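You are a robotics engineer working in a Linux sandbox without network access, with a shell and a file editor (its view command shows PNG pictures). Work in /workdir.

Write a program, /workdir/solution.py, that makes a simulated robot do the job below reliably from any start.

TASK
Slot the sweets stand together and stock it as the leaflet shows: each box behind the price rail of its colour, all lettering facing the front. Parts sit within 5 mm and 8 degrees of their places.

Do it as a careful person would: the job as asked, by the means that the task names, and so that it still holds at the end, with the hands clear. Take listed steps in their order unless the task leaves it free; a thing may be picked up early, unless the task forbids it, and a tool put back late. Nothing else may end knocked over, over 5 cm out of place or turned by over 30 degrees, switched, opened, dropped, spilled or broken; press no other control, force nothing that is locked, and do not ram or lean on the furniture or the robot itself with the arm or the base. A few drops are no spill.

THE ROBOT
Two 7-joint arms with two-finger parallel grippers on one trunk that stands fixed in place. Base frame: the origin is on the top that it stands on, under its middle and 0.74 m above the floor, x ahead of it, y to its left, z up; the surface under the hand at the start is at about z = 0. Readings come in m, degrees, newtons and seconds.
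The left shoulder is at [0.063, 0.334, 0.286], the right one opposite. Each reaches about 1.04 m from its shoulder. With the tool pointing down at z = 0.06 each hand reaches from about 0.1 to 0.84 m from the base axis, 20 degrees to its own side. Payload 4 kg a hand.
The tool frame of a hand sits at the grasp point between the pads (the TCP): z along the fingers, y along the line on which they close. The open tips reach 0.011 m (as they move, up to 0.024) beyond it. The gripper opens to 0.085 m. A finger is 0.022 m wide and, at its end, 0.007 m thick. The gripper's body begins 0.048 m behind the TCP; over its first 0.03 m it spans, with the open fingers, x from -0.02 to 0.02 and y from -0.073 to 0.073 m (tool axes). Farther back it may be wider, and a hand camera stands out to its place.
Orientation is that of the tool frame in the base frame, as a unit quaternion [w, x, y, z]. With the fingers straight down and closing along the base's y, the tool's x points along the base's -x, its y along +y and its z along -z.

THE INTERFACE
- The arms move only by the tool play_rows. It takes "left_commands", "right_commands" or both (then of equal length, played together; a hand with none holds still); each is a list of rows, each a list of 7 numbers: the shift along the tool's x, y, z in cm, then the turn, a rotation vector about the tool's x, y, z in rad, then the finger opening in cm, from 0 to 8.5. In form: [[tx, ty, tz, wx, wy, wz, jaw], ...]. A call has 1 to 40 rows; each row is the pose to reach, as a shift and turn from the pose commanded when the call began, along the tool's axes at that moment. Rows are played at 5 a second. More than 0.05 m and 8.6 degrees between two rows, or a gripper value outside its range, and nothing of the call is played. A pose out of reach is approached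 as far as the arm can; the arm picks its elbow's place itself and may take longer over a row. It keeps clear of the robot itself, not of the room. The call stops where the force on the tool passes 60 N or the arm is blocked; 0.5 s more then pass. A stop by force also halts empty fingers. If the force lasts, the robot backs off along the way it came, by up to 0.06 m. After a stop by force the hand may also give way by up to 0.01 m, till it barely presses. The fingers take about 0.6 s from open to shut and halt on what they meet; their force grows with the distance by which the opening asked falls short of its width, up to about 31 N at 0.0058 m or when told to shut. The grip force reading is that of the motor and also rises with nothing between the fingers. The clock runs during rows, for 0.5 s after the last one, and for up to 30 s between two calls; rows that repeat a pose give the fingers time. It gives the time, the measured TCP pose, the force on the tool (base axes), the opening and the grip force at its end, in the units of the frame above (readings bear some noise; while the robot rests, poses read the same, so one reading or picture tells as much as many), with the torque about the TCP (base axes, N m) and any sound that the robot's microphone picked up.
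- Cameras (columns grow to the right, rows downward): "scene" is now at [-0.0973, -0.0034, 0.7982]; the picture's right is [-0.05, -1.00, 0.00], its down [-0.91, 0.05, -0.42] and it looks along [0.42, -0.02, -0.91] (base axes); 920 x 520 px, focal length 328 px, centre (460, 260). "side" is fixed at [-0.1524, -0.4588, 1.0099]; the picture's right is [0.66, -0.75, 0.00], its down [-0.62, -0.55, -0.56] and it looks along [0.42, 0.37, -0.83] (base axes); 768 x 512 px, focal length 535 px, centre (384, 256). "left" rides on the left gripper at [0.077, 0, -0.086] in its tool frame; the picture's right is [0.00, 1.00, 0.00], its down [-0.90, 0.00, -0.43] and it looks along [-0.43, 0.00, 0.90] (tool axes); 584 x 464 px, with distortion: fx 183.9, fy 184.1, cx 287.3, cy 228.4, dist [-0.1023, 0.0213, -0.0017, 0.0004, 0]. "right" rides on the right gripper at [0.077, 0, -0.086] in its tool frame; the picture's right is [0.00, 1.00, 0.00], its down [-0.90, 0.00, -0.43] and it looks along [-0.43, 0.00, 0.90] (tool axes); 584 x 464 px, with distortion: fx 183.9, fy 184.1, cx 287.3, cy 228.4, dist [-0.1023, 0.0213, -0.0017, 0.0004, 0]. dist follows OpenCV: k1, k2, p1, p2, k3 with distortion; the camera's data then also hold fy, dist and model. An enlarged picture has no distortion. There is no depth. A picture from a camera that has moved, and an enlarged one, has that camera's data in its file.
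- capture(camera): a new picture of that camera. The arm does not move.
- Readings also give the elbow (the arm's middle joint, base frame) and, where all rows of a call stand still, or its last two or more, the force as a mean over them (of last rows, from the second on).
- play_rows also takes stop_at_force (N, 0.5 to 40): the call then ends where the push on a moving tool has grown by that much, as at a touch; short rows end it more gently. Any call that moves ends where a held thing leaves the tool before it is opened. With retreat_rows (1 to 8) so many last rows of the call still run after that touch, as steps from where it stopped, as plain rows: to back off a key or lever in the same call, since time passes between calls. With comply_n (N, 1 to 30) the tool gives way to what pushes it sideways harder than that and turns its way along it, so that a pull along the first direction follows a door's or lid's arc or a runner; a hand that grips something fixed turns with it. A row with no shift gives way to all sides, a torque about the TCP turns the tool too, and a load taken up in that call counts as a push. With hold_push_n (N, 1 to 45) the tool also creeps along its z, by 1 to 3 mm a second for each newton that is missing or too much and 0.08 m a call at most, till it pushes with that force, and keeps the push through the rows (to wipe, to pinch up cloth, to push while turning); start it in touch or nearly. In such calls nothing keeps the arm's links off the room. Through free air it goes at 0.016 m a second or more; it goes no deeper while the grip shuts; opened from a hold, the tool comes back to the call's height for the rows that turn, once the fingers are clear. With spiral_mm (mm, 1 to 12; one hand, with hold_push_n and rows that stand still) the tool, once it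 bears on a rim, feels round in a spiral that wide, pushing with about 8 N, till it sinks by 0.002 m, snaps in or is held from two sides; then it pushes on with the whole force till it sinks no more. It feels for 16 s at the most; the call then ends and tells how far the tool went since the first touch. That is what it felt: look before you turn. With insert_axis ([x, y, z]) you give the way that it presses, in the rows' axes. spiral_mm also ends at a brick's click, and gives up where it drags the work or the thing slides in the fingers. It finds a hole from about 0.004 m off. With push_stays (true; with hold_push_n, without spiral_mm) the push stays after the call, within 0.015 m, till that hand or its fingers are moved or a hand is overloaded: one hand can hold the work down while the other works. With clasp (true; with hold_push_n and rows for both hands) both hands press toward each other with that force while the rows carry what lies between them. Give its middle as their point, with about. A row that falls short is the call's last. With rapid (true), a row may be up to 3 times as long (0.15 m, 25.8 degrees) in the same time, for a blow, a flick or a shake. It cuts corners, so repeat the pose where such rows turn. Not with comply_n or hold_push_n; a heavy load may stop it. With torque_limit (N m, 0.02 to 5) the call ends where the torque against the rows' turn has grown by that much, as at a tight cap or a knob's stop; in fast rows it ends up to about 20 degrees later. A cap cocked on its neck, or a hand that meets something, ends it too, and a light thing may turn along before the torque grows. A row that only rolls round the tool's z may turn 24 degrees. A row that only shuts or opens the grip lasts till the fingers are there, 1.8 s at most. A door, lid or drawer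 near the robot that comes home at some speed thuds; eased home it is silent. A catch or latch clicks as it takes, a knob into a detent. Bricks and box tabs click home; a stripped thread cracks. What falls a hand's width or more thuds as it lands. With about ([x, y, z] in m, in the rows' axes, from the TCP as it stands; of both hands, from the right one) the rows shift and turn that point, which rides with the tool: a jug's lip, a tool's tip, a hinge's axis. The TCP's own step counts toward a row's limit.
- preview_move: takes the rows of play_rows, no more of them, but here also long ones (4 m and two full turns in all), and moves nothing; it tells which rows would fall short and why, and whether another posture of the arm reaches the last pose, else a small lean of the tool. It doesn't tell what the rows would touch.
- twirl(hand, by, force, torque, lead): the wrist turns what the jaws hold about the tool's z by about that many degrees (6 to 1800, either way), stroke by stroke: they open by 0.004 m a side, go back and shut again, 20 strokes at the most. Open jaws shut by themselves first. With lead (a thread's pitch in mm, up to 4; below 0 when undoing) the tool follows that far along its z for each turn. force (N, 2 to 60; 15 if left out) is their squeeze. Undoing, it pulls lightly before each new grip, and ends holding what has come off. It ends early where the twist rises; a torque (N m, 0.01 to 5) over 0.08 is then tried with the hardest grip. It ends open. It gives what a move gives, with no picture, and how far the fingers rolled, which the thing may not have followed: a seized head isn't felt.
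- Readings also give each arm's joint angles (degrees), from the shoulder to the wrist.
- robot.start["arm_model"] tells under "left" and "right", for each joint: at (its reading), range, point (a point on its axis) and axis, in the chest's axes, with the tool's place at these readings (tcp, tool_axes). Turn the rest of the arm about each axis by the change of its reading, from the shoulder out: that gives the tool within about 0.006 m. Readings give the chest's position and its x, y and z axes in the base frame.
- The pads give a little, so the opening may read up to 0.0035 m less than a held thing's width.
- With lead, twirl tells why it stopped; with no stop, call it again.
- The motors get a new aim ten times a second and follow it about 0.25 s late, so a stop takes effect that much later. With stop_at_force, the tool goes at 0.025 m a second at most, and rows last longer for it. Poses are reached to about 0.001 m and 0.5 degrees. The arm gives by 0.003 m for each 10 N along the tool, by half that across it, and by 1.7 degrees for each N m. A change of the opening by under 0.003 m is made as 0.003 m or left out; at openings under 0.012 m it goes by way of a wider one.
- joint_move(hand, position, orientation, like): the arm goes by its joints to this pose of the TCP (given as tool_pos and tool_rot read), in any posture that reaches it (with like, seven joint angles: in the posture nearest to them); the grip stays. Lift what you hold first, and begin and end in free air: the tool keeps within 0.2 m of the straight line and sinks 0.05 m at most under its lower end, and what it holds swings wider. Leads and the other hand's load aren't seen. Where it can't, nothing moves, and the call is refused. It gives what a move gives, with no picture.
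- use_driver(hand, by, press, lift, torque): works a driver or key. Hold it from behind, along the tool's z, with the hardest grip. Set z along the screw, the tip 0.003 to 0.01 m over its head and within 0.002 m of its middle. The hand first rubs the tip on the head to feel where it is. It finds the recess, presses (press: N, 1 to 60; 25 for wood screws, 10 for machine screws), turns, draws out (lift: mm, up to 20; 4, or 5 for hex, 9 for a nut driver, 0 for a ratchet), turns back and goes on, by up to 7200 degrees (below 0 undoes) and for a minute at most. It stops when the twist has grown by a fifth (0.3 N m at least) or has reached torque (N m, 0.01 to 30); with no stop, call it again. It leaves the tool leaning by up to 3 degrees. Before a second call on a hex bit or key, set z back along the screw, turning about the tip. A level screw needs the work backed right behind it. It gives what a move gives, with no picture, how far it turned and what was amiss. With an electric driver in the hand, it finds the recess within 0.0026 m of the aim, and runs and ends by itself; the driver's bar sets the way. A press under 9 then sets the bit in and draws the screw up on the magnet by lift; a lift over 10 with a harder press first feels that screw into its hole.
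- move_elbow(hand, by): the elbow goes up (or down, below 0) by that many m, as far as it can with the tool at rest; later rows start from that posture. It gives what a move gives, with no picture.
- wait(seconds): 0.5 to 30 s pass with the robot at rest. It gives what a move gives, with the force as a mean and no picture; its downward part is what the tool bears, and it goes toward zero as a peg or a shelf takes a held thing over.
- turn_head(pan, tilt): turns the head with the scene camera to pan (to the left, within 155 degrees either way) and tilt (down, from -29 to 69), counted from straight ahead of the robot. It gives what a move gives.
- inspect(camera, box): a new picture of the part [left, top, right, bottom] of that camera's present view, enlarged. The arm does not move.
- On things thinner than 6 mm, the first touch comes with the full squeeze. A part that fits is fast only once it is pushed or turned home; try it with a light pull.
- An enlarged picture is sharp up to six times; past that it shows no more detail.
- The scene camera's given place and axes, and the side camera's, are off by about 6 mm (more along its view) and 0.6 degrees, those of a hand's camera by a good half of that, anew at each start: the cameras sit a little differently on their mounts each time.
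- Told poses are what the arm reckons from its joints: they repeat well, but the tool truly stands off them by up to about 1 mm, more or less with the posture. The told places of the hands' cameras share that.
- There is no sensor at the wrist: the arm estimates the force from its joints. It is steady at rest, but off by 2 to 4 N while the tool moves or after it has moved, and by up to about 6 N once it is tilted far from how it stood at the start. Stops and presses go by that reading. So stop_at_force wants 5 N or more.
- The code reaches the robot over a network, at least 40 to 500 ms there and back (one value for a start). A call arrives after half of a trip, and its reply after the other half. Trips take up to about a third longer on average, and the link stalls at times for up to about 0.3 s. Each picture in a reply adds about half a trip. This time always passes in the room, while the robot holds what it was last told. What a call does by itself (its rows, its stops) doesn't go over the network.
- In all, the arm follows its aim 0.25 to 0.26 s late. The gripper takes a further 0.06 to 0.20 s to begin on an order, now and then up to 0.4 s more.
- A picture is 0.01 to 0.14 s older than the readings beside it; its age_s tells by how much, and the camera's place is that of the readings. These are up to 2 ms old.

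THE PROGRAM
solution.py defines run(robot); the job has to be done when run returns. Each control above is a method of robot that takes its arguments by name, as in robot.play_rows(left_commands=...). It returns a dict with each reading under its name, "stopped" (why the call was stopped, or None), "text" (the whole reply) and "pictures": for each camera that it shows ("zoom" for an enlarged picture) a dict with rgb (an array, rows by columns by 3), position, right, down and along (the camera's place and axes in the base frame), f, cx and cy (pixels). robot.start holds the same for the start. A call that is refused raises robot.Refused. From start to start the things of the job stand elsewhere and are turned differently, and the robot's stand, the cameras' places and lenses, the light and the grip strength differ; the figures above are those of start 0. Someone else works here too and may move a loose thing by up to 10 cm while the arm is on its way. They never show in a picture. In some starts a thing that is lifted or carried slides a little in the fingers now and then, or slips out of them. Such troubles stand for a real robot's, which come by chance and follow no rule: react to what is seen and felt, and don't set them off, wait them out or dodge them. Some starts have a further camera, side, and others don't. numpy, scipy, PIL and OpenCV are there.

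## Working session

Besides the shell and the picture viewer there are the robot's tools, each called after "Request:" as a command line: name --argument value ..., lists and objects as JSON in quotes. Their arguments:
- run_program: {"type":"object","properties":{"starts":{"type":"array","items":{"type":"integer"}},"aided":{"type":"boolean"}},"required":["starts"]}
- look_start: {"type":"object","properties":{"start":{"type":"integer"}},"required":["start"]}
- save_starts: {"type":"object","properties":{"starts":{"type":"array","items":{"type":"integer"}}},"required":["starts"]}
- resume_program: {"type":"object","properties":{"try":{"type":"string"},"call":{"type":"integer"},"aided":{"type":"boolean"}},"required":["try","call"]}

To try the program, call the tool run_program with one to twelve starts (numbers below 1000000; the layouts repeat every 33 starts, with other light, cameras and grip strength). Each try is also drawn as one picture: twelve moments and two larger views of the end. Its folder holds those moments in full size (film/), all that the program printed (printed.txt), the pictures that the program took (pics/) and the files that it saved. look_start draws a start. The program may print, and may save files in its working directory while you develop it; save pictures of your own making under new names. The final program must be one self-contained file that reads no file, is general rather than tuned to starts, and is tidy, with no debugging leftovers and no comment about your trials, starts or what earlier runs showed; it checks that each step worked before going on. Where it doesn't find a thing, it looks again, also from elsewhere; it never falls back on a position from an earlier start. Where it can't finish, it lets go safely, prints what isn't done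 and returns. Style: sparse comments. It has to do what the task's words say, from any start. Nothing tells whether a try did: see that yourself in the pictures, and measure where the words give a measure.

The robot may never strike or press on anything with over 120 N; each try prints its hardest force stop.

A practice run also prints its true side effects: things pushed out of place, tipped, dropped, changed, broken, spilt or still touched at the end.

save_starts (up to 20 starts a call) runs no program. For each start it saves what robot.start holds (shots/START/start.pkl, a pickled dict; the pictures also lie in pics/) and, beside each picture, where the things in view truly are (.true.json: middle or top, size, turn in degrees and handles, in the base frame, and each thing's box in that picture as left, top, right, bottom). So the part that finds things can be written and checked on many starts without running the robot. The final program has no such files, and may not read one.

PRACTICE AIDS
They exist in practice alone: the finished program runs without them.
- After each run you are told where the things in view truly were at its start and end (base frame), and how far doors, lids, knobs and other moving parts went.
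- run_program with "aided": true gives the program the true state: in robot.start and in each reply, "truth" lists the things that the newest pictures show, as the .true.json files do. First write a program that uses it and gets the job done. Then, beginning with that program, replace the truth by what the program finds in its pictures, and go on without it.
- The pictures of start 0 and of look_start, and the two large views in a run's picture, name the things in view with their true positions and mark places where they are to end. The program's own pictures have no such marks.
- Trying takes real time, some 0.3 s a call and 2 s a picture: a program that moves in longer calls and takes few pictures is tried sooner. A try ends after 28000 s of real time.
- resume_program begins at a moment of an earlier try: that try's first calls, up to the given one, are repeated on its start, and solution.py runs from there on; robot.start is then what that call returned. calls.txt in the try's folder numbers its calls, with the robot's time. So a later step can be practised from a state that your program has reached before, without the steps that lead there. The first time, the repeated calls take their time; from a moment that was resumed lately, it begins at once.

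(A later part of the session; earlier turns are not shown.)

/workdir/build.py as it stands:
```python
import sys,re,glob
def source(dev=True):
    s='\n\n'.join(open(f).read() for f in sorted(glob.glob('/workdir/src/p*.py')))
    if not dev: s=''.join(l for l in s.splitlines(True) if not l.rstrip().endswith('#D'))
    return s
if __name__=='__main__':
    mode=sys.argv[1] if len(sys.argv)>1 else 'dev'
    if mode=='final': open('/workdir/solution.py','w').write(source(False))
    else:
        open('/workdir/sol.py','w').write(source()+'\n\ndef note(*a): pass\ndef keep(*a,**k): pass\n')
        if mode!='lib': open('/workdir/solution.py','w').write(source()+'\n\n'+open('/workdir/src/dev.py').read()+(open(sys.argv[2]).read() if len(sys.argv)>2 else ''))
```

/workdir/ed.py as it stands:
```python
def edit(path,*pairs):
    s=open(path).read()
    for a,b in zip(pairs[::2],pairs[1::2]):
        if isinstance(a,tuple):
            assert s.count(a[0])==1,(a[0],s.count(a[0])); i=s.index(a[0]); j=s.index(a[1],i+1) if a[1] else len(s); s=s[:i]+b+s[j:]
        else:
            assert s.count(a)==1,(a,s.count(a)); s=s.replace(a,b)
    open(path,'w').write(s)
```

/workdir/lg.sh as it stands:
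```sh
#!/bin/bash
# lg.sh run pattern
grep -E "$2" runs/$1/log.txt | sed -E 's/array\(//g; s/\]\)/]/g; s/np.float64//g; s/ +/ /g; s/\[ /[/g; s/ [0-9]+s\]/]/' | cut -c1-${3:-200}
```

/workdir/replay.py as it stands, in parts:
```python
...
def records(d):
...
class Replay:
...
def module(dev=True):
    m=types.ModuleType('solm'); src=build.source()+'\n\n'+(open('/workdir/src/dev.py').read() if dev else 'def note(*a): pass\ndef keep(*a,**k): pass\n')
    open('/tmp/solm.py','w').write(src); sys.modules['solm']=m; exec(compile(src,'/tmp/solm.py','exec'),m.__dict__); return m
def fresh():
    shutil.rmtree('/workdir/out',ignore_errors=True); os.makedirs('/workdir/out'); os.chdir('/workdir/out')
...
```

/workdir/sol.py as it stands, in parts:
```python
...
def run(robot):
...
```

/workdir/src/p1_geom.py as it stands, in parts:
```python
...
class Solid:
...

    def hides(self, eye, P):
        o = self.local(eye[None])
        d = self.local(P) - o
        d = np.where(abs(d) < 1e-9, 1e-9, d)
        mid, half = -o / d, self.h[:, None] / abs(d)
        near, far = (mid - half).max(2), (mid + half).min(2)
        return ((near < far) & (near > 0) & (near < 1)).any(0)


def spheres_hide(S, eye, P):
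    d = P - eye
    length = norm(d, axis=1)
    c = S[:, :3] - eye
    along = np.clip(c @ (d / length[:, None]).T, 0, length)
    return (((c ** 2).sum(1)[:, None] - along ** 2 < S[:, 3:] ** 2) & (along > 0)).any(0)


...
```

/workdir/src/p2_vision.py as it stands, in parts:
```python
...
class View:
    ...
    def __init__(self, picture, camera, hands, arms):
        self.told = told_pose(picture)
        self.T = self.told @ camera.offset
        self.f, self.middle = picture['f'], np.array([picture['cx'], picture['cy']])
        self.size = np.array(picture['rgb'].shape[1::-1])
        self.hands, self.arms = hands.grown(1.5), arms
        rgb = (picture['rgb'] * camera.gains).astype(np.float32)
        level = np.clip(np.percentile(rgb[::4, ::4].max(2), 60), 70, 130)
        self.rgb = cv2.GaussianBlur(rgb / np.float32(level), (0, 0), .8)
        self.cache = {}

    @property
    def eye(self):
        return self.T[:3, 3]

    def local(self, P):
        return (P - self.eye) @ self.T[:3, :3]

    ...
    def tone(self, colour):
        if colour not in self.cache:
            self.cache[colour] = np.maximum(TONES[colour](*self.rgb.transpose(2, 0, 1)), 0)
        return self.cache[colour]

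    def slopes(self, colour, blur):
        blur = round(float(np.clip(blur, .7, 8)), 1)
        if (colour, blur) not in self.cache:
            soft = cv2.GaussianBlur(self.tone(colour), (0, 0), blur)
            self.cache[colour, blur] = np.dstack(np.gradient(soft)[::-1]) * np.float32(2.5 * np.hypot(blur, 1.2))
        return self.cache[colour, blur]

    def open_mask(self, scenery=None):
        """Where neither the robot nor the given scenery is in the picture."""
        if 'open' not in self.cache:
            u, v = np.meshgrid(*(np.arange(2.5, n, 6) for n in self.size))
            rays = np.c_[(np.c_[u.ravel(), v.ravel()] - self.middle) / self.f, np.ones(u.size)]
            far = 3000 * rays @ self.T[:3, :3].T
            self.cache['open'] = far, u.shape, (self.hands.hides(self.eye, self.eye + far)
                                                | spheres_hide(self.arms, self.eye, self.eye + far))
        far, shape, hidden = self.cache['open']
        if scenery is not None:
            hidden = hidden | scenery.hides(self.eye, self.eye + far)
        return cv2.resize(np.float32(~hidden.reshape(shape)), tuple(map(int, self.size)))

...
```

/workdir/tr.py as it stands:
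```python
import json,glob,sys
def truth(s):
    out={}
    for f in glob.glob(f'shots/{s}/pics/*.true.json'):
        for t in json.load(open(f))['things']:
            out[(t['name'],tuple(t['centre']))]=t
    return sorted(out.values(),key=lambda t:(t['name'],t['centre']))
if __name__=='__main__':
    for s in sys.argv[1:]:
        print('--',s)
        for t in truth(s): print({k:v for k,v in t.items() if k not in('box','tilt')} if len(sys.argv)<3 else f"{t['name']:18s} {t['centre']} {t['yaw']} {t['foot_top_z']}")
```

Request:
run_program --starts '[33,35,36,37,38,39,40,41,42,44,46,48]'

```text
start 33: the program ran to its end; ended at 72 s after 38 calls; force stops 0; side effects: sweet side1 is still touched; picture: runs/010_start33/film.png
truly, at the start (base frame, m): stepped side middle [0.318, -0.362, 0.106], turned -91.0 degrees; stepped side middle [0.362, -0.363, 0.106], turned -91.0 degrees; white shelf middle [0.218, 0.293, 0.018], turned -77.0 degrees; red price rail middle [0.186, -0.361, 0.023], turned -91.0 degrees; toffee box middle [0.196, -0.012, 0.028], turned -63.0 degrees; toffee box middle [0.111, -0.183, 0.028], turned 90.0 degrees; toffee box middle [0.093, 0.033, 0.028], turned -108.0 degrees; white shelf middle [0.305, 0.283, 0.018], turned 96.0 degrees; green price rail middle [0.23, -0.361, 0.023], turned -91.0 degrees; mint box middle [0.201, -0.134, 0.028], turned -83.0 degrees; mint box middle [0.197, 0.131, 0.028], turned -85.0 degrees; mint box middle [0.099, -0.104, 0.028], turned -110.0 degrees; white shelf middle [0.393, 0.333, 0.018], turned -77.0 degrees; blue price rail middle [0.142, -0.361, 0.023], turned -91.0 degrees; gum box middle [0.198, 0.056, 0.028], turned -89.0 degrees; gum box middle [0.108, -0.028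, 0.028], turned -94.0 degrees
truly, at the end (base frame, m): stepped side middle [0.318, -0.362, 0.106], turned -91.0 degrees; stepped side middle [0.368, 0.058, 0.17], turned 1.0 degrees; white shelf middle [0.218, 0.293, 0.018], turned -77.0 degrees; red price rail middle [0.186, -0.361, 0.023], turned -91.0 degrees; toffee box middle [0.196, -0.012, 0.028], turned -63.0 degrees; toffee box middle [0.111, -0.183, 0.028], turned 90.0 degrees; toffee box middle [0.093, 0.033, 0.028], turned -108.0 degrees; white shelf middle [0.305, 0.283, 0.018], turned 96.0 degrees; green price rail middle [0.23, -0.361, 0.023], turned -91.0 degrees; mint box middle [0.201, -0.134, 0.028], turned -83.0 degrees; mint box middle [0.197, 0.131, 0.028], turned -85.0 degrees; mint box middle [0.099, -0.104, 0.028], turned -110.0 degrees; white shelf middle [0.393, 0.333, 0.018], turned -77.0 degrees; blue price rail middle [0.142, -0.361, 0.023], turned -91.0 degrees; gum box middle [0.198, 0.056, 0.028], turned -89.0 degrees; gum box middle [0.108, -0.028, 0.028], turned -94.0 degrees
(robot))
         ~~~~^^^^^^^^^^^^^
  File "solution.py", line 1846, in run
    job.fill(seat)
    ~~~~~~~~^^^^^^
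  File "solution.py", line 1834, in fill
    return self.place(seat, plan)
           ~~~~~~~~~~^^^^^^^^^^^^
  File "solution.py", line 1797, in place
    self.sight(arm, seat, part)
    ~~~~~~~~~~^^^^^^^^^^^^^^^^^
  File "solution.py", line 1695, in sight
    others = self.witness(arm, subject)
  File "solution.py", line 1675, in witness
    views = [view] * self.anchor(view)
            ~~~~~~~^~~~~~~~~~~~~~~~~~~
TypeError: can't multiply sequence by non-int of type 'numpy.bool'

sim 71 s, real 300 s, cpu 28

start 35: the program ran to its end; ended at 112 s after 40 calls; force stops 0; side effects: sweet side1 is still touched; picture: runs/010_start35/film.png
truly, at the start (base frame, m): stepped side middle [0.395, -0.47, 0.106], turned -69.0 degrees; stepped side middle [0.436, -0.454, 0.106], turned -69.0 degrees; white shelf middle [0.127, 0.172, 0.009], turned 16.0 degrees; red price rail middle [0.272, -0.516, 0.023], turned -69.0 degrees; toffee box middle [0.26, -0.104, 0.028], turned -93.0 degrees; toffee box middle [0.161, -0.277, 0.028], turned -59.0 degrees; toffee box middle [0.115, -0.066, 0.028], turned -124.0 degrees; white shelf middle [0.329, 0.181, 0.018], turned -102.0 degrees; green price rail middle [0.313, -0.501, 0.023], turned -69.0 degrees; mint box middle [0.272, -0.285, 0.028], turned -90.0 degrees; mint box middle [0.205, 0.024, 0.028], turned 112.0 degrees; mint box middle [0.221, -0.266, 0.028], turned -101.0 degrees; white shelf middle [0.467, 0.134, 0.013], turned -83.0 degrees; blue price rail middle [0.23, -0.532, 0.023], turned -69.0 degrees; gum box middle [0.271, 0.024, 0.028], turned -83.0 degrees; gum box middle [0.177, -0.176, 0.028], turned -101.0 degrees
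truly, at the end (base frame, m): stepped side middle [0.395, -0.47, 0.106], turned -69.0 degrees; stepped side middle [0.415, -0.042, 0.17], turned 0.0 degrees; white shelf middle [0.127, 0.172, 0.009], turned 16.0 degrees; red price rail middle [0.272, -0.516, 0.023], turned -69.0 degrees; toffee box middle [0.26, -0.104, 0.028], turned -93.0 degrees; toffee box middle [0.161, -0.277, 0.028], turned -59.0 degrees; toffee box middle [0.115, -0.066, 0.028], turned -124.0 degrees; white shelf middle [0.329, 0.181, 0.018], turned -102.0 degrees; green price rail middle [0.313, -0.501, 0.023], turned -69.0 degrees; mint box middle [0.272, -0.285, 0.028], turned -90.0 degrees; mint box middle [0.205, 0.024, 0.028], turned 112.0 degrees; mint box middle [0.221, -0.266, 0.028], turned -101.0 degrees; white shelf middle [0.467, 0.134, 0.013], turned -83.0 degrees; blue price rail middle [0.23, -0.532, 0.023], turned -69.0 degrees; gum box middle [0.271, 0.024, 0.028], turned -83.0 degrees; gum box middle [0.177, -0.176, 0.028], turned -101.0 degrees
(robot))
         ~~~~^^^^^^^^^^^^^
  File "solution.py", line 1846, in run
    job.fill(seat)
    ~~~~~~~~^^^^^^
  File "solution.py", line 1834, in fill
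    return self.place(seat, plan)
           ~~~~~~~~~~^^^^^^^^^^^^
  File "solution.py", line 1797, in place
    self.sight(arm, seat, part)
    ~~~~~~~~~~^^^^^^^^^^^^^^^^^
  File "solution.py", line 1695, in sight
    others = self.witness(arm, subject)
  File "solution.py", line 1675, in witness
    views = [view] * self.anchor(view)
            ~~~~~~~^~~~~~~~~~~~~~~~~~~
TypeError: can't multiply sequence by non-int of type 'numpy.bool'

sim 111 s, real 325 s, cpu 28

start 36: the program did not end by itself; ended at 56 s after 27 calls; force stops 0; side effects: none; picture: runs/010_start36/film.png
truly, at the start (base frame, m): stepped side middle [0.408, -0.561, 0.106], turned -68.0 degrees; stepped side middle [0.449, -0.545, 0.106], turned -68.0 degrees; white shelf middle [0.177, 0.052, 0.013], turned -64.0 degrees; red price rail middle [0.285, -0.61, 0.023], turned -68.0 degrees; toffee box middle [0.26, -0.204, 0.028], turned -93.0 degrees; toffee box middle [0.181, -0.383, 0.028], turned -82.0 degrees; toffee box middle [0.121, -0.155, 0.028], turned -109.0 degrees; white shelf middle [0.321, 0.043, 0.018], turned -84.0 degrees; green price rail middle [0.326, -0.593, 0.023], turned -68.0 degrees; mint box middle [0.266, -0.368, 0.028], turned -102.0 degrees; mint box middle [0.177, -0.099, 0.028], turned -96.0 degrees; mint box middle [0.172, -0.289, 0.028], turned -109.0 degrees; white shelf middle [0.416, 0.087, 0.018], turned -67.0 degrees; blue price rail middle [0.244, -0.626, 0.023], turned -68.0 degrees; gum box middle [0.249, -0.138, 0.028], turned -82.0 degrees; gum box middle [0.18, -0.18, 0.028], turned 166.0 degrees
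truly, at the end (base frame, m): stepped side middle [0.408, -0.561, 0.106], turned -68.0 degrees; stepped side middle [0.449, -0.545, 0.106], turned -68.0 degrees; white shelf middle [0.177, 0.052, 0.013], turned -64.0 degrees; red price rail middle [0.285, -0.61, 0.023], turned -68.0 degrees; toffee box middle [0.26, -0.204, 0.028], turned -93.0 degrees; toffee box middle [0.181, -0.383, 0.028], turned -82.0 degrees; toffee box middle [0.121, -0.155, 0.028], turned -109.0 degrees; white shelf middle [0.321, 0.043, 0.018], turned -84.0 degrees; green price rail middle [0.326, -0.593, 0.023], turned -68.0 degrees; mint box middle [0.266, -0.368, 0.028], turned -102.0 degrees; mint box middle [0.177, -0.099, 0.028], turned -96.0 degrees; mint box middle [0.172, -0.289, 0.028], turned -109.0 degrees; white shelf middle [0.416, 0.087, 0.018], turned -67.0 degrees; blue price rail middle [0.244, -0.626, 0.023], turned -68.0 degrees; gum box middle [0.249, -0.138, 0.028], turned -82.0 degrees; gum box middle [0.18, -0.18, 0.028], turned 166.0 degrees

start 37: the program ran to its end; ended at 88 s after 39 calls; force stops 0; side effects: sweet side1 is still touched; picture: runs/010_start37/film.png
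truly, at the start (base frame, m): stepped side middle [0.422, -0.174, 0.106], turned -79.0 degrees; stepped side middle [0.465, -0.166, 0.106], turned -79.0 degrees; white shelf middle [0.149, 0.502, 0.009], turned -177.0 degrees; red price rail middle [0.292, -0.198, 0.023], turned -79.0 degrees; toffee box middle [0.267, 0.188, 0.028], turned -98.0 degrees; toffee box middle [0.16, 0.005, 0.028], turned -81.0 degrees; toffee box middle [0.234, 0.333, 0.028], turned 82.0 degrees; white shelf middle [0.334, 0.495, 0.018], turned -91.0 degrees; green price rail middle [0.335, -0.19, 0.023], turned -79.0 degrees; mint box middle [0.266, 0.039, 0.028], turned -98.0 degrees; mint box middle [0.179, 0.242, 0.028], turned -79.0 degrees; mint box middle [0.186, 0.091, 0.028], turned -52.0 degrees; white shelf middle [0.445, 0.458, 0.018], turned -110.0 degrees; blue price rail middle [0.249, -0.206, 0.023], turned -79.0 degrees; gum box middle [0.284, 0.336, 0.028], turned -96.0 degrees; gum box middle [0.161, 0.168, 0.028], turned -89.0 degrees
truly, at the end (base frame, m): stepped side middle [0.422, -0.174, 0.106], turned -79.0 degrees; stepped side middle [0.416, 0.258, 0.17], turned 0.0 degrees; white shelf middle [0.149, 0.502, 0.009], turned -177.0 degrees; red price rail middle [0.292, -0.198, 0.023], turned -79.0 degrees; toffee box middle [0.267, 0.188, 0.028], turned -98.0 degrees; toffee box middle [0.16, 0.005, 0.028], turned -81.0 degrees; toffee box middle [0.234, 0.333, 0.028], turned 82.0 degrees; white shelf middle [0.334, 0.495, 0.018], turned -91.0 degrees; green price rail middle [0.335, -0.19, 0.023], turned -79.0 degrees; mint box middle [0.266, 0.039, 0.028], turned -98.0 degrees; mint box middle [0.179, 0.242, 0.028], turned -79.0 degrees; mint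 box middle [0.186, 0.091, 0.028], turned -52.0 degrees; white shelf middle [0.445, 0.458, 0.018], turned -110.0 degrees; blue price rail middle [0.249, -0.206, 0.023], turned -79.0 degrees; gum box middle [0.284, 0.336, 0.028], turned -96.0 degrees; gum box middle [0.161, 0.168, 0.028], turned -89.0 degrees
(robot))
         ~~~~^^^^^^^^^^^^^
  File "solution.py", line 1846, in run
    job.fill(seat)
    ~~~~~~~~^^^^^^
  File "solution.py", line 1834, in fill
    return self.place(seat, plan)
           ~~~~~~~~~~^^^^^^^^^^^^
  File "solution.py", line 1797, in place
    self.sight(arm, seat, part)
    ~~~~~~~~~~^^^^^^^^^^^^^^^^^
  File "solution.py", line 1695, in sight
    others = self.witness(arm, subject)
  File "solution.py", line 1675, in witness
    views = [view] * self.anchor(view)
            ~~~~~~~^~~~~~~~~~~~~~~~~~~
TypeError: can't multiply sequence by non-int of type 'numpy.bool'

sim 86 s, real 308 s, cpu 28

start 38: the program ran to its end; ended at 92 s after 38 calls; force stops 0; side effects: sweet side1 is still touched; picture: runs/010_start38/film.png
truly, at the start (base frame, m): stepped side middle [0.319, -0.581, 0.106], turned -99.0 degrees; stepped side middle [0.362, -0.588, 0.106], turned -99.0 degrees; white shelf middle [0.131, 0.144, 0.016], turned 77.0 degrees; red price rail middle [0.189, -0.561, 0.023], turned -99.0 degrees; toffee box middle [0.247, -0.199, 0.028], turned -96.0 degrees; toffee box middle [0.196, -0.389, 0.028], turned -98.0 degrees; toffee box middle [0.113, -0.181, 0.028], turned -61.0 degrees; white shelf middle [0.231, 0.053, 0.018], turned -89.0 degrees; green price rail middle [0.232, -0.568, 0.023], turned -99.0 degrees; mint box middle [0.257, -0.383, 0.028], turned -96.0 degrees; mint box middle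 [0.311, -0.062, 0.028], turned -104.0 degrees; mint box middle [0.2, -0.305, 0.028], turned -73.0 degrees; white shelf middle [0.442, 0.048, 0.006], turned 87.0 degrees; blue price rail middle [0.145, -0.554, 0.023], turned -99.0 degrees; gum box middle [0.207, -0.127, 0.028], turned -88.0 degrees; gum box middle [0.17, -0.213, 0.028], turned -93.0 degrees
truly, at the end (base frame, m): stepped side middle [0.319, -0.581, 0.106], turned -99.0 degrees; stepped side middle [0.418, -0.142, 0.17], turned 0.0 degrees; white shelf middle [0.131, 0.144, 0.016], turned 77.0 degrees; red price rail middle [0.189, -0.561, 0.023], turned -99.0 degrees; toffee box middle [0.247, -0.199, 0.028], turned -96.0 degrees; toffee box middle [0.196, -0.389, 0.028], turned -98.0 degrees; toffee box middle [0.113, -0.181, 0.028], turned -61.0 degrees; white shelf middle [0.231, 0.053, 0.018], turned -89.0 degrees; green price rail middle [0.232, -0.568, 0.023], turned -99.0 degrees; mint box middle [0.257, -0.383, 0.028], turned -96.0 degrees; mint box middle [0.311, -0.062, 0.028], turned -104.0 degrees; mint box middle [0.2, -0.305, 0.028], turned -73.0 degrees; white shelf middle [0.442, 0.048, 0.006], turned 87.0 degrees; blue price rail middle [0.145, -0.554, 0.023], turned -99.0 degrees; gum box middle [0.207, -0.127, 0.028], turned -88.0 degrees; gum box middle [0.17, -0.213, 0.028], turned -93.0 degrees
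(robot))
         ~~~~^^^^^^^^^^^^^
  File "solution.py", line 1846, in run
    job.fill(seat)
    ~~~~~~~~^^^^^^
  File "solution.py", line 1834, in fill
    return self.place(seat, plan)
           ~~~~~~~~~~^^^^^^^^^^^^
  File "solution.py", line 1797, in place
    self.sight(arm, seat, part)
    ~~~~~~~~~~^^^^^^^^^^^^^^^^^
  File "solution.py", line 1695, in sight
    others = self.witness(arm, subject)
  File "solution.py", line 1675, in witness
    views = [view] * self.anchor(view)
            ~~~~~~~^~~~~~~~~~~~~~~~~~~
TypeError: can't multiply sequence by non-int of type 'numpy.bool'

sim 91 s, real 310 s, cpu 27

start 39: the program ran to its end; ended at 98 s after 40 calls; force stops 0; side effects: sweet side1 is still touched; picture: runs/010_start39/film.png
truly, at the start (base frame, m): stepped side middle [0.349, -0.577, 0.106], turned -108.0 degrees; stepped side middle [0.39, -0.59, 0.106], turned -108.0 degrees; white shelf middle [0.119, 0.141, 0.009], turned -177.0 degrees; red price rail middle [0.223, -0.537, 0.023], turned -108.0 degrees; toffee box middle [0.198, -0.154, 0.028], turned -114.0 degrees; toffee box middle [0.153, -0.323, 0.028], turned -70.0 degrees; toffee box middle [0.128, 0.006, 0.028], turned -80.0 degrees; white shelf middle [0.306, 0.148, 0.018], turned -77.0 degrees; green price rail middle [0.265, -0.55, 0.023], turned -108.0 degrees; mint box middle [0.243, -0.359, 0.028], turned -75.0 degrees; mint box middle [0.105, -0.1, 0.028], turned -99.0 degrees; mint box middle [0.094, -0.181, 0.028], turned -91.0 degrees; white shelf middle [0.412, 0.155, 0.018], turned -89.0 degrees; blue price rail middle [0.181, -0.523, 0.023], turned -108.0 degrees; gum box middle [0.169, -0.079, 0.028], turned -85.0 degrees;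 gum box middle [0.16, -0.231, 0.028], turned -101.0 degrees
truly, at the end (base frame, m): stepped side middle [0.349, -0.577, 0.106], turned -108.0 degrees; stepped side middle [0.364, -0.093, 0.17], turned 0.0 degrees; white shelf middle [0.119, 0.141, 0.009], turned -177.0 degrees; red price rail middle [0.223, -0.537, 0.023], turned -108.0 degrees; toffee box middle [0.198, -0.154, 0.028], turned -114.0 degrees; toffee box middle [0.153, -0.323, 0.028], turned -70.0 degrees; toffee box middle [0.128, 0.006, 0.028], turned -80.0 degrees; white shelf middle [0.306, 0.148, 0.018], turned -77.0 degrees; green price rail middle [0.265, -0.55, 0.023], turned -108.0 degrees; mint box middle [0.243, -0.359, 0.028], turned -75.0 degrees; mint box middle [0.105, -0.1, 0.028], turned -99.0 degrees; mint box middle [0.094, -0.181, 0.028], turned -91.0 degrees; white shelf middle [0.412, 0.155, 0.018], turned -89.0 degrees; blue price rail middle [0.181, -0.523, 0.023], turned -108.0 degrees; gum box middle [0.169, -0.079, 0.028], turned -85.0 degrees; gum box middle [0.16, -0.231, 0.028], turned -101.0 degrees
(robot))
         ~~~~^^^^^^^^^^^^^
  File "solution.py", line 1846, in run
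    job.fill(seat)
    ~~~~~~~~^^^^^^
  File "solution.py", line 1834, in fill
    return self.place(seat, plan)
           ~~~~~~~~~~^^^^^^^^^^^^
  File "solution.py", line 1797, in place
    self.sight(arm, seat, part)
    ~~~~~~~~~~^^^^^^^^^^^^^^^^^
  File "solution.py", line 1695, in sight
    others = self.witness(arm, subject)
  File "solution.py", line 1675, in witness
    views = [view] * self.anchor(view)
            ~~~~~~~^~~~~~~~~~~~~~~~~~~
TypeError: can't multiply sequence by non-int of type 'numpy.bool'

sim 97 s, real 313 s, cpu 28

start 40: the program ran to its end; ended at 92 s after 38 calls; force stops 0; side effects: sweet side1 is still touched; picture: runs/010_start40/film.png
truly, at the start (base frame, m): stepped side middle [0.456, -0.251, 0.106], turned -94.0 degrees; stepped side middle [0.5, -0.253, 0.106], turned -94.0 degrees; white shelf middle [0.218, 0.369, 0.018], turned -70.0 degrees; red price rail middle [0.324, -0.243, 0.023], turned -94.0 degrees; toffee box middle [0.251, 0.08, 0.028], turned -4.0 degrees; toffee box middle [0.178, -0.157, 0.028], turned -46.0 degrees; toffee box middle [0.167, 0.21, 0.028], turned -68.0 degrees; white shelf middle [0.336, 0.445, 0.017], turned 93.0 degrees; green price rail middle [0.368, -0.245, 0.023], turned -94.0 degrees; mint box middle [0.242, -0.067, 0.028], turned -1.0 degrees; mint box middle [0.197, 0.125, 0.028], turned -101.0 degrees; mint box middle [0.192, -0.009, 0.028], turned -78.0 degrees; white shelf middle [0.441, 0.335, 0.018], turned -76.0 degrees; blue price rail middle [0.28, -0.24, 0.023], turned -94.0 degrees; gum box middle [0.264, 0.187, 0.028], turned -71.0 degrees; gum box middle [0.142, 0.08, 0.028], turned -81.0 degrees
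truly, at the end (base frame, m): stepped side middle [0.456, -0.251, 0.106], turned -94.0 degrees; stepped side middle [0.417, 0.158, 0.17], turned 0.0 degrees; white shelf middle [0.218, 0.369, 0.018], turned -70.0 degrees; red price rail middle [0.324, -0.243, 0.023], turned -94.0 degrees; toffee box middle [0.251, 0.08, 0.028], turned -4.0 degrees; toffee box middle [0.178, -0.157, 0.028], turned -46.0 degrees; toffee box middle [0.167, 0.21, 0.028], turned -68.0 degrees; white shelf middle [0.336, 0.445, 0.017], turned 93.0 degrees; green price rail middle [0.368, -0.245, 0.023], turned -94.0 degrees; mint box middle [0.242, -0.067, 0.028], turned -1.0 degrees; mint box middle [0.197, 0.125, 0.028], turned -101.0 degrees; mint box middle [0.192, -0.009, 0.028], turned -78.0 degrees; white shelf middle [0.441, 0.335, 0.018], turned -76.0 degrees; blue price rail middle [0.28, -0.24, 0.023], turned -94.0 degrees; gum box middle [0.264, 0.187, 0.028], turned -71.0 degrees; gum box middle [0.142, 0.08, 0.028], turned -81.0 degrees
(robot))
         ~~~~^^^^^^^^^^^^^
  File "solution.py", line 1846, in run
    job.fill(seat)
    ~~~~~~~~^^^^^^
  File "solution.py", line 1834, in fill
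    return self.place(seat, plan)
           ~~~~~~~~~~^^^^^^^^^^^^
  File "solution.py", line 1797, in place
    self.sight(arm, seat, part)
    ~~~~~~~~~~^^^^^^^^^^^^^^^^^
  File "solution.py", line 1695, in sight
    others = self.witness(arm, subject)
  File "solution.py", line 1675, in witness
    views = [view] * self.anchor(view)
            ~~~~~~~^~~~~~~~~~~~~~~~~~~
TypeError: can't multiply sequence by non-int of type 'numpy.bool'

sim 90 s, real 326 s, cpu 28

start 41: the program did not end by itself; ended at 56 s after 28 calls; force stops 0; side effects: none; picture: runs/010_start41/film.png
truly, at the start (base frame, m): stepped side middle [0.443, -0.504, 0.106], turned -95.0 degrees; stepped side middle [0.487, -0.507, 0.106], turned -95.0 degrees; white shelf middle [0.139, 0.202, 0.012], turned -169.0 degrees; red price rail middle [0.312, -0.493, 0.023], turned -95.0 degrees; toffee box middle [0.248, -0.095, 0.028], turned -99.0 degrees; toffee box middle [0.142, -0.266, 0.028], turned -89.0 degrees; toffee box middle [0.2, 0.043, 0.028], turned -75.0 degrees; white shelf middle [0.322, 0.182, 0.018], turned -90.0 degrees; green price rail middle [0.356, -0.497, 0.023], turned -95.0 degrees; mint box middle [0.333, -0.316, 0.028], turned -102.0 degrees; mint box middle [0.159, -0.034, 0.028], turned -69.0 degrees; mint box middle [0.243, -0.263, 0.028], turned -61.0 degrees; white shelf middle [0.415, 0.239, 0.018], turned 97.0 degrees; blue price rail middle [0.268, -0.489, 0.023], turned -95.0 degrees; gum box middle [0.252, -0.031, 0.028], turned -99.0 degrees; gum box middle [0.153, -0.142, 0.028], turned -65.0 degrees
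truly, at the end (base frame, m): stepped side middle [0.443, -0.504, 0.106], turned -95.0 degrees; stepped side middle [0.487, -0.507, 0.106], turned -95.0 degrees; white shelf middle [0.139, 0.202, 0.012], turned -169.0 degrees; red price rail middle [0.312, -0.493, 0.023], turned -95.0 degrees; toffee box middle [0.248, -0.095, 0.028], turned -99.0 degrees; toffee box middle [0.142, -0.266, 0.028], turned -89.0 degrees; toffee box middle [0.2, 0.043, 0.028], turned -75.0 degrees; white shelf middle [0.322, 0.182, 0.018], turned -90.0 degrees; green price rail middle [0.356, -0.497, 0.023], turned -95.0 degrees; mint box middle [0.333, -0.316, 0.028], turned -102.0 degrees; mint box middle [0.159, -0.034, 0.028], turned -69.0 degrees; mint box middle [0.243, -0.263, 0.028], turned -61.0 degrees; white shelf middle [0.415, 0.239, 0.018], turned 97.0 degrees; blue price rail middle [0.268, -0.489, 0.023], turned -95.0 degrees; gum box middle [0.252, -0.031, 0.028], turned -99.0 degrees; gum box middle [0.153, -0.142, 0.028], turned -65.0 degrees

start 42: the program ran to its end; ended at 101 s after 38 calls; force stops 0; side effects: sweet side1 is still touched; picture: runs/010_start42/film.png
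truly, at the start (base frame, m): stepped side middle [0.405, -0.16, 0.106], turned -88.0 degrees; stepped side middle [0.449, -0.159, 0.106], turned -88.0 degrees; white shelf middle [0.079, 0.494, 0.009], turned 168.0 degrees; red price rail middle [0.273, -0.164, 0.023], turned -88.0 degrees; toffee box middle [0.258, 0.198, 0.028], turned -7.0 degrees; toffee box middle [0.115, 0.107, 0.028], turned -55.0 degrees; toffee box middle [0.107, 0.214, 0.028], turned -102.0 degrees; white shelf middle [0.272, 0.465, 0.018], turned -98.0 degrees; green price rail middle [0.317, -0.162, 0.023], turned -88.0 degrees; mint box middle [0.254, 0.043, 0.028], turned -152.0 degrees; mint box middle [0.173, 0.24, 0.028], turned -90.0 degrees; mint box middle [0.185, 0.005, 0.028], turned -74.0 degrees; white shelf middle [0.361, 0.452, 0.018], turned -98.0 degrees; blue price rail middle [0.229, -0.165, 0.023], turned -88.0 degrees; gum box middle [0.233, 0.297, 0.028], turned -43.0 degrees; gum box middle [0.173, 0.143, 0.028], turned -96.0 degrees
truly, at the end (base frame, m): stepped side middle [0.405, -0.16, 0.106], turned -88.0 degrees; stepped side middle [0.415, 0.257, 0.156], turned 0.0 degrees; white shelf middle [0.079, 0.494, 0.009], turned 168.0 degrees; red price rail middle [0.273, -0.164, 0.023], turned -88.0 degrees; toffee box middle [0.258, 0.198, 0.028], turned -7.0 degrees; toffee box middle [0.115, 0.107, 0.028], turned -55.0 degrees; toffee box middle [0.107, 0.214, 0.028], turned -102.0 degrees; white shelf middle [0.272, 0.465, 0.018], turned -98.0 degrees; green price rail middle [0.317, -0.162, 0.023], turned -88.0 degrees; mint box middle [0.254, 0.043, 0.028], turned -152.0 degrees; mint box middle [0.173, 0.24, 0.028], turned -90.0 degrees; mint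 box middle [0.185, 0.005, 0.028], turned -74.0 degrees; white shelf middle [0.361, 0.452, 0.018], turned -98.0 degrees; blue price rail middle [0.229, -0.165, 0.023], turned -88.0 degrees; gum box middle [0.233, 0.297, 0.028], turned -43.0 degrees; gum box middle [0.173, 0.143, 0.028], turned -96.0 degrees
(robot))
         ~~~~^^^^^^^^^^^^^
  File "solution.py", line 1846, in run
    job.fill(seat)
    ~~~~~~~~^^^^^^
  File "solution.py", line 1834, in fill
    return self.place(seat, plan)
           ~~~~~~~~~~^^^^^^^^^^^^
  File "solution.py", line 1797, in place
    self.sight(arm, seat, part)
    ~~~~~~~~~~^^^^^^^^^^^^^^^^^
  File "solution.py", line 1695, in sight
    others = self.witness(arm, subject)
  File "solution.py", line 1675, in witness
    views = [view] * self.anchor(view)
            ~~~~~~~^~~~~~~~~~~~~~~~~~~
TypeError: can't multiply sequence by non-int of type 'numpy.bool'

sim 101 s, real 325 s, cpu 29

start 44: the program ran to its end; ended at 76 s after 41 calls; force stops 0; side effects: sweet side1 is still touched; picture: runs/010_start44/film.png
truly, at the start (base frame, m): stepped side middle [0.368, -0.31, 0.106], turned -103.0 degrees; stepped side middle [0.41, -0.32, 0.106], turned -103.0 degrees; white shelf middle [0.208, 0.359, 0.018], turned -63.0 degrees; red price rail middle [0.239, -0.28, 0.023], turned -103.0 degrees; toffee box middle [0.253, 0.094, 0.028], turned 88.0 degrees; toffee box middle [0.105, 0.043, 0.028], turned -102.0 degrees; toffee box middle [0.11, 0.103, 0.028], turned -169.0 degrees; white shelf middle [0.331, 0.322, 0.018], turned -89.0 degrees; green price rail middle [0.282, -0.29, 0.023], turned -103.0 degrees; mint box middle [0.234, -0.088, 0.028], turned -109.0 degrees; mint box middle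 [0.198, 0.147, 0.028], turned -87.0 degrees; mint box middle [0.182, -0.032, 0.028], turned -94.0 degrees; white shelf middle [0.421, 0.324, 0.018], turned -89.0 degrees; blue price rail middle [0.196, -0.27, 0.023], turned -103.0 degrees; gum box middle [0.25, 0.151, 0.028], turned -93.0 degrees; gum box middle [0.193, 0.04, 0.028], turned -98.0 degrees
truly, at the end (base frame, m): stepped side middle [0.368, -0.31, 0.106], turned -103.0 degrees; stepped side middle [0.416, 0.158, 0.17], turned 0.0 degrees; white shelf middle [0.208, 0.359, 0.018], turned -63.0 degrees; red price rail middle [0.239, -0.28, 0.023], turned -103.0 degrees; toffee box middle [0.253, 0.094, 0.028], turned 88.0 degrees; toffee box middle [0.105, 0.043, 0.028], turned -102.0 degrees; toffee box middle [0.11, 0.103, 0.028], turned -169.0 degrees; white shelf middle [0.331, 0.322, 0.018], turned -89.0 degrees; green price rail middle [0.282, -0.29, 0.023], turned -103.0 degrees; mint box middle [0.234, -0.088, 0.028], turned -109.0 degrees; mint box middle [0.198, 0.147, 0.028], turned -87.0 degrees; mint box middle [0.182, -0.032, 0.028], turned -94.0 degrees; white shelf middle [0.421, 0.324, 0.018], turned -89.0 degrees; blue price rail middle [0.196, -0.27, 0.023], turned -103.0 degrees; gum box middle [0.25, 0.151, 0.028], turned -93.0 degrees; gum box middle [0.193, 0.04, 0.028], turned -98.0 degrees
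(robot))
         ~~~~^^^^^^^^^^^^^
  File "solution.py", line 1846, in run
    job.fill(seat)
    ~~~~~~~~^^^^^^
  File "solution.py", line 1834, in fill
    return self.place(seat, plan)
           ~~~~~~~~~~^^^^^^^^^^^^
  File "solution.py", line 1797, in place
    self.sight(arm, seat, part)
    ~~~~~~~~~~^^^^^^^^^^^^^^^^^
  File "solution.py", line 1695, in sight
    others = self.witness(arm, subject)
  File "solution.py", line 1675, in witness
    views = [view] * self.anchor(view)
            ~~~~~~~^~~~~~~~~~~~~~~~~~~
TypeError: can't multiply sequence by non-int of type 'numpy.bool'

sim 75 s, real 304 s, cpu 28

start 46: the program ran to its end; ended at 101 s after 40 calls; force stops 0; side effects: sweet side1 is still touched; picture: runs/010_start46/film.png
truly, at the start (base frame, m): stepped side middle [0.384, -0.363, 0.106], turned -87.0 degrees; stepped side middle [0.428, -0.36, 0.106], turned -87.0 degrees; white shelf middle [0.113, 0.19, 0.014], turned 156.0 degrees; red price rail middle [0.252, -0.37, 0.023], turned -87.0 degrees; toffee box middle [0.206, -0.056, 0.028], turned -95.0 degrees; toffee box middle [0.133, -0.254, 0.028], turned -111.0 degrees; toffee box middle [0.107, 0.068, 0.028], turned -82.0 degrees; white shelf middle [0.291, 0.25, 0.018], turned 85.0 degrees; green price rail middle [0.296, -0.367, 0.023], turned -87.0 degrees; mint box middle [0.194, -0.193, 0.028], turned -92.0 degrees; mint box middle [0.273, 0.102, 0.028], turned -94.0 degrees; mint box middle [0.135, -0.171, 0.028], turned -109.0 degrees; white shelf middle [0.448, 0.225, 0.006], turned -88.0 degrees; blue price rail middle [0.208, -0.372, 0.023], turned -87.0 degrees; gum box middle [0.148, -0.017, 0.028], turned -78.0 degrees; gum box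 middle [0.142, -0.081, 0.028], turned -111.0 degrees
truly, at the end (base frame, m): stepped side middle [0.384, -0.363, 0.106], turned -87.0 degrees; stepped side middle [0.366, 0.008, 0.17], turned 0.0 degrees; white shelf middle [0.113, 0.19, 0.014], turned 156.0 degrees; red price rail middle [0.252, -0.37, 0.023], turned -87.0 degrees; toffee box middle [0.206, -0.056, 0.028], turned -95.0 degrees; toffee box middle [0.133, -0.254, 0.028], turned -111.0 degrees; toffee box middle [0.107, 0.068, 0.028], turned -82.0 degrees; white shelf middle [0.291, 0.25, 0.018], turned 85.0 degrees; green price rail middle [0.296, -0.367, 0.023], turned -87.0 degrees; mint box middle [0.194, -0.193, 0.028], turned -92.0 degrees; mint box middle [0.273, 0.102, 0.028], turned -94.0 degrees; mint box middle [0.135, -0.171, 0.028], turned -109.0 degrees; white shelf middle [0.448, 0.225, 0.006], turned -88.0 degrees; blue price rail middle [0.208, -0.372, 0.023], turned -87.0 degrees; gum box middle [0.148, -0.017, 0.028], turned -78.0 degrees; gum box middle [0.142, -0.081, 0.028], turned -111.0 degrees
(robot))
         ~~~~^^^^^^^^^^^^^
  File "solution.py", line 1846, in run
    job.fill(seat)
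    ~~~~~~~~^^^^^^
  File "solution.py", line 1834, in fill
    return self.place(seat, plan)
           ~~~~~~~~~~^^^^^^^^^^^^
  File "solution.py", line 1797, in place
    self.sight(arm, seat, part)
    ~~~~~~~~~~^^^^^^^^^^^^^^^^^
  File "solution.py", line 1695, in sight
    others = self.witness(arm, subject)
  File "solution.py", line 1675, in witness
    views = [view] * self.anchor(view)
            ~~~~~~~^~~~~~~~~~~~~~~~~~~
TypeError: can't multiply sequence by non-int of type 'numpy.bool'

sim 101 s, real 326 s, cpu 29

start 48: the program ran to its end; ended at 89 s after 39 calls; force stops 0; side effects: sweet side1 is still touched; picture: runs/010_start48/film.png
truly, at the start (base frame, m): stepped side middle [0.431, -0.302, 0.106], turned -100.0 degrees; stepped side middle [0.474, -0.309, 0.106], turned -100.0 degrees; white shelf middle [0.195, 0.394, 0.018], turned 112.0 degrees; red price rail middle [0.301, -0.278, 0.023], turned -100.0 degrees; toffee box middle [0.263, 0.086, 0.028], turned -103.0 degrees; toffee box middle [0.202, -0.086, 0.028], turned -82.0 degrees; toffee box middle [0.187, 0.223, 0.028], turned -79.0 degrees; white shelf middle [0.274, 0.39, 0.018], turned -68.0 degrees; green price rail middle [0.344, -0.286, 0.023], turned -100.0 degrees; mint box middle [0.252, -0.093, 0.028], turned -85.0 degrees; mint box middle [0.137, 0.146, 0.028], turned -38.0 degrees; mint box middle [0.136, -0.008, 0.028], turned 45.0 degrees; white shelf middle [0.357, 0.424, 0.018], turned -68.0 degrees; blue price rail middle [0.258, -0.271, 0.023], turned -100.0 degrees; gum box middle [0.219, 0.156, 0.028], turned -155.0 degrees; gum box middle [0.195, 0.065, 0.028], turned -76.0 degrees
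truly, at the end (base frame, m): stepped side middle [0.431, -0.302, 0.106], turned -100.0 degrees; stepped side middle [0.415, 0.158, 0.17], turned 0.0 degrees; white shelf middle [0.195, 0.394, 0.018], turned 112.0 degrees; red price rail middle [0.301, -0.278, 0.023], turned -100.0 degrees; toffee box middle [0.263, 0.086, 0.028], turned -103.0 degrees; toffee box middle [0.202, -0.086, 0.028], turned -82.0 degrees; toffee box middle [0.187, 0.223, 0.028], turned -79.0 degrees; white shelf middle [0.274, 0.39, 0.018], turned -68.0 degrees; green price rail middle [0.344, -0.286, 0.023], turned -100.0 degrees; mint box middle [0.252, -0.093, 0.028], turned -85.0 degrees; mint box middle [0.137, 0.146, 0.028], turned -38.0 degrees; mint box middle [0.136, -0.008, 0.028], turned 45.0 degrees; white shelf middle [0.357, 0.424, 0.018], turned -68.0 degrees; blue price rail middle [0.258, -0.271, 0.023], turned -100.0 degrees; gum box middle [0.219, 0.156, 0.028], turned -155.0 degrees; gum box middle [0.195, 0.065, 0.028], turned -76.0 degrees
(robot))
         ~~~~^^^^^^^^^^^^^
  File "solution.py", line 1846, in run
    job.fill(seat)
    ~~~~~~~~^^^^^^
  File "solution.py", line 1834, in fill
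    return self.place(seat, plan)
           ~~~~~~~~~~^^^^^^^^^^^^
  File "solution.py", line 1797, in place
    self.sight(arm, seat, part)
    ~~~~~~~~~~^^^^^^^^^^^^^^^^^
  File "solution.py", line 1695, in sight
    others = self.witness(arm, subject)
  File "solution.py", line 1675, in witness
    views = [view] * self.anchor(view)
            ~~~~~~~^~~~~~~~~~~~~~~~~~~
TypeError: can't multiply sequence by non-int of type 'numpy.bool'

sim 89 s, real 272 s, cpu 25
```

```bash
cd /workdir && cat runs/010_start36/printed.txt | tail -5; tail -3 runs/010_start36/log.txt | cut -c1-200; tail -2 runs/010_start41/calls.txt; free -m; cat /sys/fs/cgroup/memory.max /sys/fs/cgroup/memory.events 2>/dev/null; df -h /workdir | tail -1; du -sh runs; sed -i 's/views = \[view\] \* self.anchor(view)/views = [view] if self.anchor(view) else []/' src/p6_job.py; cat > t_x.py <<'E'
import replay,numpy as np,sys,tracemalloc,resource
R=replay.Replay('runs/010_start42'); replay.fresh(); m=replay.module()
print('rss',resource.getrusage(0).ru_maxrss//1024)
def wrap(cls,name):
    f=getattr(cls,name)
    def g(*a,**k):
        r=f(*a,**k); print(name,'rss',resource.getrusage(0).ru_maxrss//1024); return r
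    setattr(cls,name,g)
for n in('find_base','calibrate','calibrate_head','take_stock','plan','examine','sight'): wrap(m.Job,n)
m.run(R)
E
python3 t_x.py | head -14; for s in 33 35 36 37 38 39 40 41 42 44 46 48; do ./lg.sh 010_start$s "calibration (left|right)|scene|anchor" 300 | sed -E 's/\[[0-9]+ [0-9]+s\] //; s/calibration (l|r)[a-z]+ \[([^]]*)\] \[[^]]*\]/\1/; s/scene ([0-9.]{4})[0-9]* .*/sc \1/' | tr '\n' ' '; echo; done
```

```text
[27 55s 157s] found green box [ 170.  -286.2   -0.    -0.     0.   160. ] 32
[27 55s 157s] found green box [ 262.9 -366.     0.     0.     0.   167.3] 31
[27 55s 157s] found green box [179.1 -97.7   0.4   0.   -0.  172. ] 28
27 55.2 s inspect
28 55.5 s inspect
               total        used        free      shared  buff/cache   available
Mem:            3984         328        3688          13         183        3656
Swap:              0           0           0
/dev/vda        252G  2.3G   79G   3% /
690M	runs
rss 85
find_base rss 155
calibrate rss 155
calibrate rss 155
calibrate_head rss 155
take_stock rss 500
plan rss 500
examine rss 500
sight rss 500
             ^^^^^^^^^^^^^^^^^^^^^^^^^^^^^^^^^^^^^^^^^^^^^^^^
  File "/tmp/solm.py", line 795, in play
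    reply = self.call('play_rows', **self.rows(arm, batch, jaw), **options)
  File "/tmp/solm.py", line 769, in call
    reply = getattr(self.robot, name)(**arguments)
l 0.8 r 1.3 sc 0.89 anchor [0.85 146.69 0.11 0. ]  views = [view] * self.anchor(view) 
l 0.9 r 0.9 sc 0.83 anchor [0.82 151.88 0.47 0.03]  views = [view] * self.anchor(view) 
l 0.7 r 1.5 sc 0.81 
l 0.9 r 0.5 sc 0.81 anchor [0.82 141.8 0.13 0.05]  views = [view] * self.anchor(view) 
l 0.9 r 0.6 sc 0.82 anchor [0.78 147.72 0.16 0. ]  views = [view] * self.anchor(view) 
l 0.7 r 0.8 sc 0.83 anchor [0.82 137.76 0.16 0.01]  views = [view] * self.anchor(view) 
l 0.8 r 1.0 sc 0.85 anchor [0.85 160.2 0.14 0.01]  views = [view] * self.anchor(view) 
l 1.0 r 0.4 sc 0.82 
l 0.9 r 0.9 sc 0.82 anchor [0.81 140.38 0.38 0.04]  views = [view] * self.anchor(view) 
l 0.3 r 1.3 sc 0.84 anchor [0.84 158.97 0.12 0.02]  views = [view] * self.anchor(view) 
l 1.3 r 0.5 sc 0.86 anchor [0.84 144.96 0.18 0.01]  views = [view] * self.anchor(view) 
l 0.7 r 1.1 sc 0.85 anchor [0.87 163.33 0.13 0.04]  views = [view] * self.anchor(view) 
```

```bash
cd /workdir && python3 - <<'E'
from ed import edit
edit('src/p2_vision.py',
("        blur = round(float(np.clip(blur, .7, 8)), 1)","    def open_mask"),'''        blur = 2 ** (round(2 * np.log2(np.clip(blur, .7, 8))) / 2)
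        if (colour, blur) not in self.gradients:
            if len(self.gradients) > 5:
                del self.gradients[next(iter(self.gradients))]
            soft = cv2.GaussianBlur(self.tone(colour), (0, 0), blur)
            self.gradients[colour, blur] = np.dstack(np.gradient(soft)[::-1]) * np.float32(2.5 * np.hypot(blur, 1.2))
        return self.gradients[colour, blur]

''',
"        self.cache = {}\n","        self.cache, self.gradients = {}, {}\n",
"(self.hands.hides(self.eye, self.eye + far)\n","(self.hands.hides(self.eye, self.eye + far)\n")
edit('src/p1_geom.py',
("    def hides(self, eye, P):","def spheres_hide"),'''    def hides(self, eye, P):
        if len(P) > 2000:
            return np.concatenate([self.hides(eye, P[i:i + 2000]) for i in range(0, len(P), 2000)])
        o = self.local(eye[None])
        d = self.local(P) - o
        d = np.where(abs(d) < 1e-9, 1e-9, d)
        mid, half = -o / d, self.h[:, None] / abs(d)
        near, far = (mid - half).max(2), (mid + half).min(2)
        return ((near < far) & (near > 0) & (near < 1)).any(0)


''')
E
python3 t_x.py | head -8; python3 - <<'E'
import replay,numpy as np
R=replay.records('/workdir/runs/009_start10')
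st=R[0][2]; print(list(st.keys())); print({k:v for k,v in st['pictures']['left'].items()})
n=0
for name,k,r in R[1:]:
    if name=='inspect' and n<7:
        n+=1; p=r['pictures']['zoom']; import cv2; print(k,{a:(np.round(b,2) if not isinstance(b,str) else b[-14:]) for a,b in p.items() if a in('f','cx','cy','along','file')},cv2.imread(p['file']).shape)
    if name=='capture': print(r['pictures']['scene'])
print([ (k, r.keys()) for name,k,r in R if name=='preview_move'][0][1])
print([r['text'] for name,k,r in R if name=='play_rows'][3])
E
python3 -c "
import tr; print(tr.truth(0)[:3])"
```

```text
rss 84
find_base rss 149
calibrate rss 149
calibrate rss 149
calibrate_head rss 149
take_stock rss 270
plan rss 270
examine rss 270
['stopped', 'text', 't', 'left_tool_pos', 'left_tool_rot', 'left_ft_force', 'left_moment', 'left_grip_width', 'left_gripper_force', 'left_joint angles', 'left_elbow', 'right_tool_pos', 'right_tool_rot', 'right_ft_force', 'right_moment', 'right_grip_width', 'right_gripper_force', 'right_joint angles', 'right_elbow', 'chest position', 'chest axes', 'head pan, tilt', 'pictures', 'arm_model']
{'position': array([0.3004, 0.0009, 0.363 ]), 'right': array([ 1.e-04,  1.e+00, -7.e-04]), 'down': array([9.025e-01, 2.000e-04, 4.306e-01]), 'along': array([ 4.306e-01, -6.000e-04, -9.025e-01]), 'f': 183.9, 'cx': 287.3, 'cy': 228.4, 'fy': 184.1, 'dist': array([-0.1023,  0.0213, -0.0017,  0.0004,  0.    ]), 'model': 'radial', 'age_s': 0.04, 'file': '/workdir/runs/009_start10/pics/000_left.png'}
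{'position': array([-9.840e-02, -1.000e-04,  7.972e-01]), 'right': array([-0.0019, -1.    ,  0.    ]), 'down': array([-0.9144,  0.0018, -0.4048]), 'along': array([ 4.048e-01, -8.000e-04, -9.144e-01]), 'f': 326.0, 'cx': 460.0, 'cy': 260.0, 'age_s': 0.046, 'file': '/workdir/runs/009_start10/pics/005_scene.png'}
{'camera': 'scene', 'box': [248, 127, 670, 315]} {'along': array([ 0.4 , -0.  , -0.91]), 'f': np.float64(710.8), 'cx': np.float64(462.2), 'cy': np.float64(345.0), 'file': 's/006_zoom.png'} (520, 920, 3)
{'camera': 'left', 'box': [167, 0, 424, 250]} {'along': array([ 0.57,  0.37, -0.73]), 'f': np.float64(302.4), 'cx': np.float64(277.4), 'cy': np.float64(423.9), 'file': 's/008_zoom.png'} (462, 584, 3)
{'camera': 'left', 'box': [157, 0, 417, 275]} {'along': array([-0.2 ,  0.21, -0.96]), 'f': np.float64(276.5), 'cx': np.float64(292.9), 'cy': np.float64(387.4), 'file': 's/011_zoom.png'} (462, 584, 3)
{'camera': 'left', 'box': [148, 0, 405, 249]} {'along': array([-0.4 , -0.55, -0.73]), 'f': np.float64(303.8), 'cx': np.float64(312.4), 'cy': np.float64(425.5), 'file': 's/014_zoom.png'} (462, 584, 3)
{'camera': 'left', 'box': [130, 0, 381, 274]} {'along': array([ 0.04, -0.45, -0.89]), 'f': np.float64(276.4), 'cx': np.float64(345.8), 'cy': np.float64(387.1), 'file': 's/016_zoom.png'} (462, 584, 3)
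{'camera': 'right', 'box': [173, 30, 389, 253]} {'along': array([-0.14, -0.21, -0.97]), 'f': np.float64(341.1), 'cx': np.float64(305.9), 'cy': np.float64(414.1), 'file': 's/020_zoom.png'} (462, 584, 3)
{'camera': 'right', 'box': [159, 0, 417, 274]} {'along': array([-0.23, -0.18, -0.96]), 'f': np.float64(277.5), 'cx': np.float64(291.3), 'cy': np.float64(388.8), 'file': 's/023_zoom.png'} (462, 584, 3)
dict_keys(['stopped', 'text', 'every row is in reach', 'pictures'])
t: 42.0
left_tool_pos: [0.2595, 0.3287, 0.6214]
left_tool_rot: [0.185, 0.683, 0.683, 0.181]
left_ft_force: [-1.0, 1.7, -1.6]
left_moment: [-0.15, -0.51, -0.3]
left_grip_width: 0.0853
left_gripper_force: 0.0
left_joint angles: [0.3, -25.0, 0.3, 70.0, -0.2, 105.0, -90.0]
left_elbow: [-0.1181, 0.3361, 0.667]
right_tool_pos: [0.1739, -0.4073, 0.3845]
right_tool_rot: [0.042, 0.903, 0.422, 0.063]
right_ft_force: [0.5, -0.2, 0.3]
right_moment: [-0.06, -0.11, -0.01]
right_grip_width: 0.0853
right_gripper_force: 0.0
right_joint angles: [-30.4, -31.1, 5.4, 112.9, -1.0, 90.2, 85.3]
right_elbow: [-0.13, -0.225, 0.6459]
right joints allow a turn about the tool's z of: [360.0, -190.0]
chest position: [0.0001, 0.0001, 0.2859]
chest axes: [[1.0, -0.0001, 0.0], [0.0001, 1.0, 0.0], [0.0, 0.0, 1.0]]
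head pan, tilt: [-0.1, 66.1]
[{'name': 'blue price rail', 'centre': [0.142, -0.361, 0.023], 'size': [0.17, 0.004, 0.026], 'yaw': -91.0, 'tilt': 0, 'foot_top_z': [0.01, 0.036], 'box': [-109, -29, 93, 35]}, {'name': 'green price rail', 'centre': [0.23, -0.361, 0.023], 'size': [0.17, 0.004, 0.026], 'yaw': -91.0, 'tilt': 0, 'foot_top_z': [0.01, 0.036], 'box': [-14, 97, 118, 108]}, {'name': 'gum box', 'centre': [0.108, -0.028, 0.028], 'size': [0.04, 0.03, 0.056], 'yaw': -94.0, 'tilt': 0, 'foot_top_z': [0.0, 0.056], 'box': [238, -27, 277, 20]}]
```

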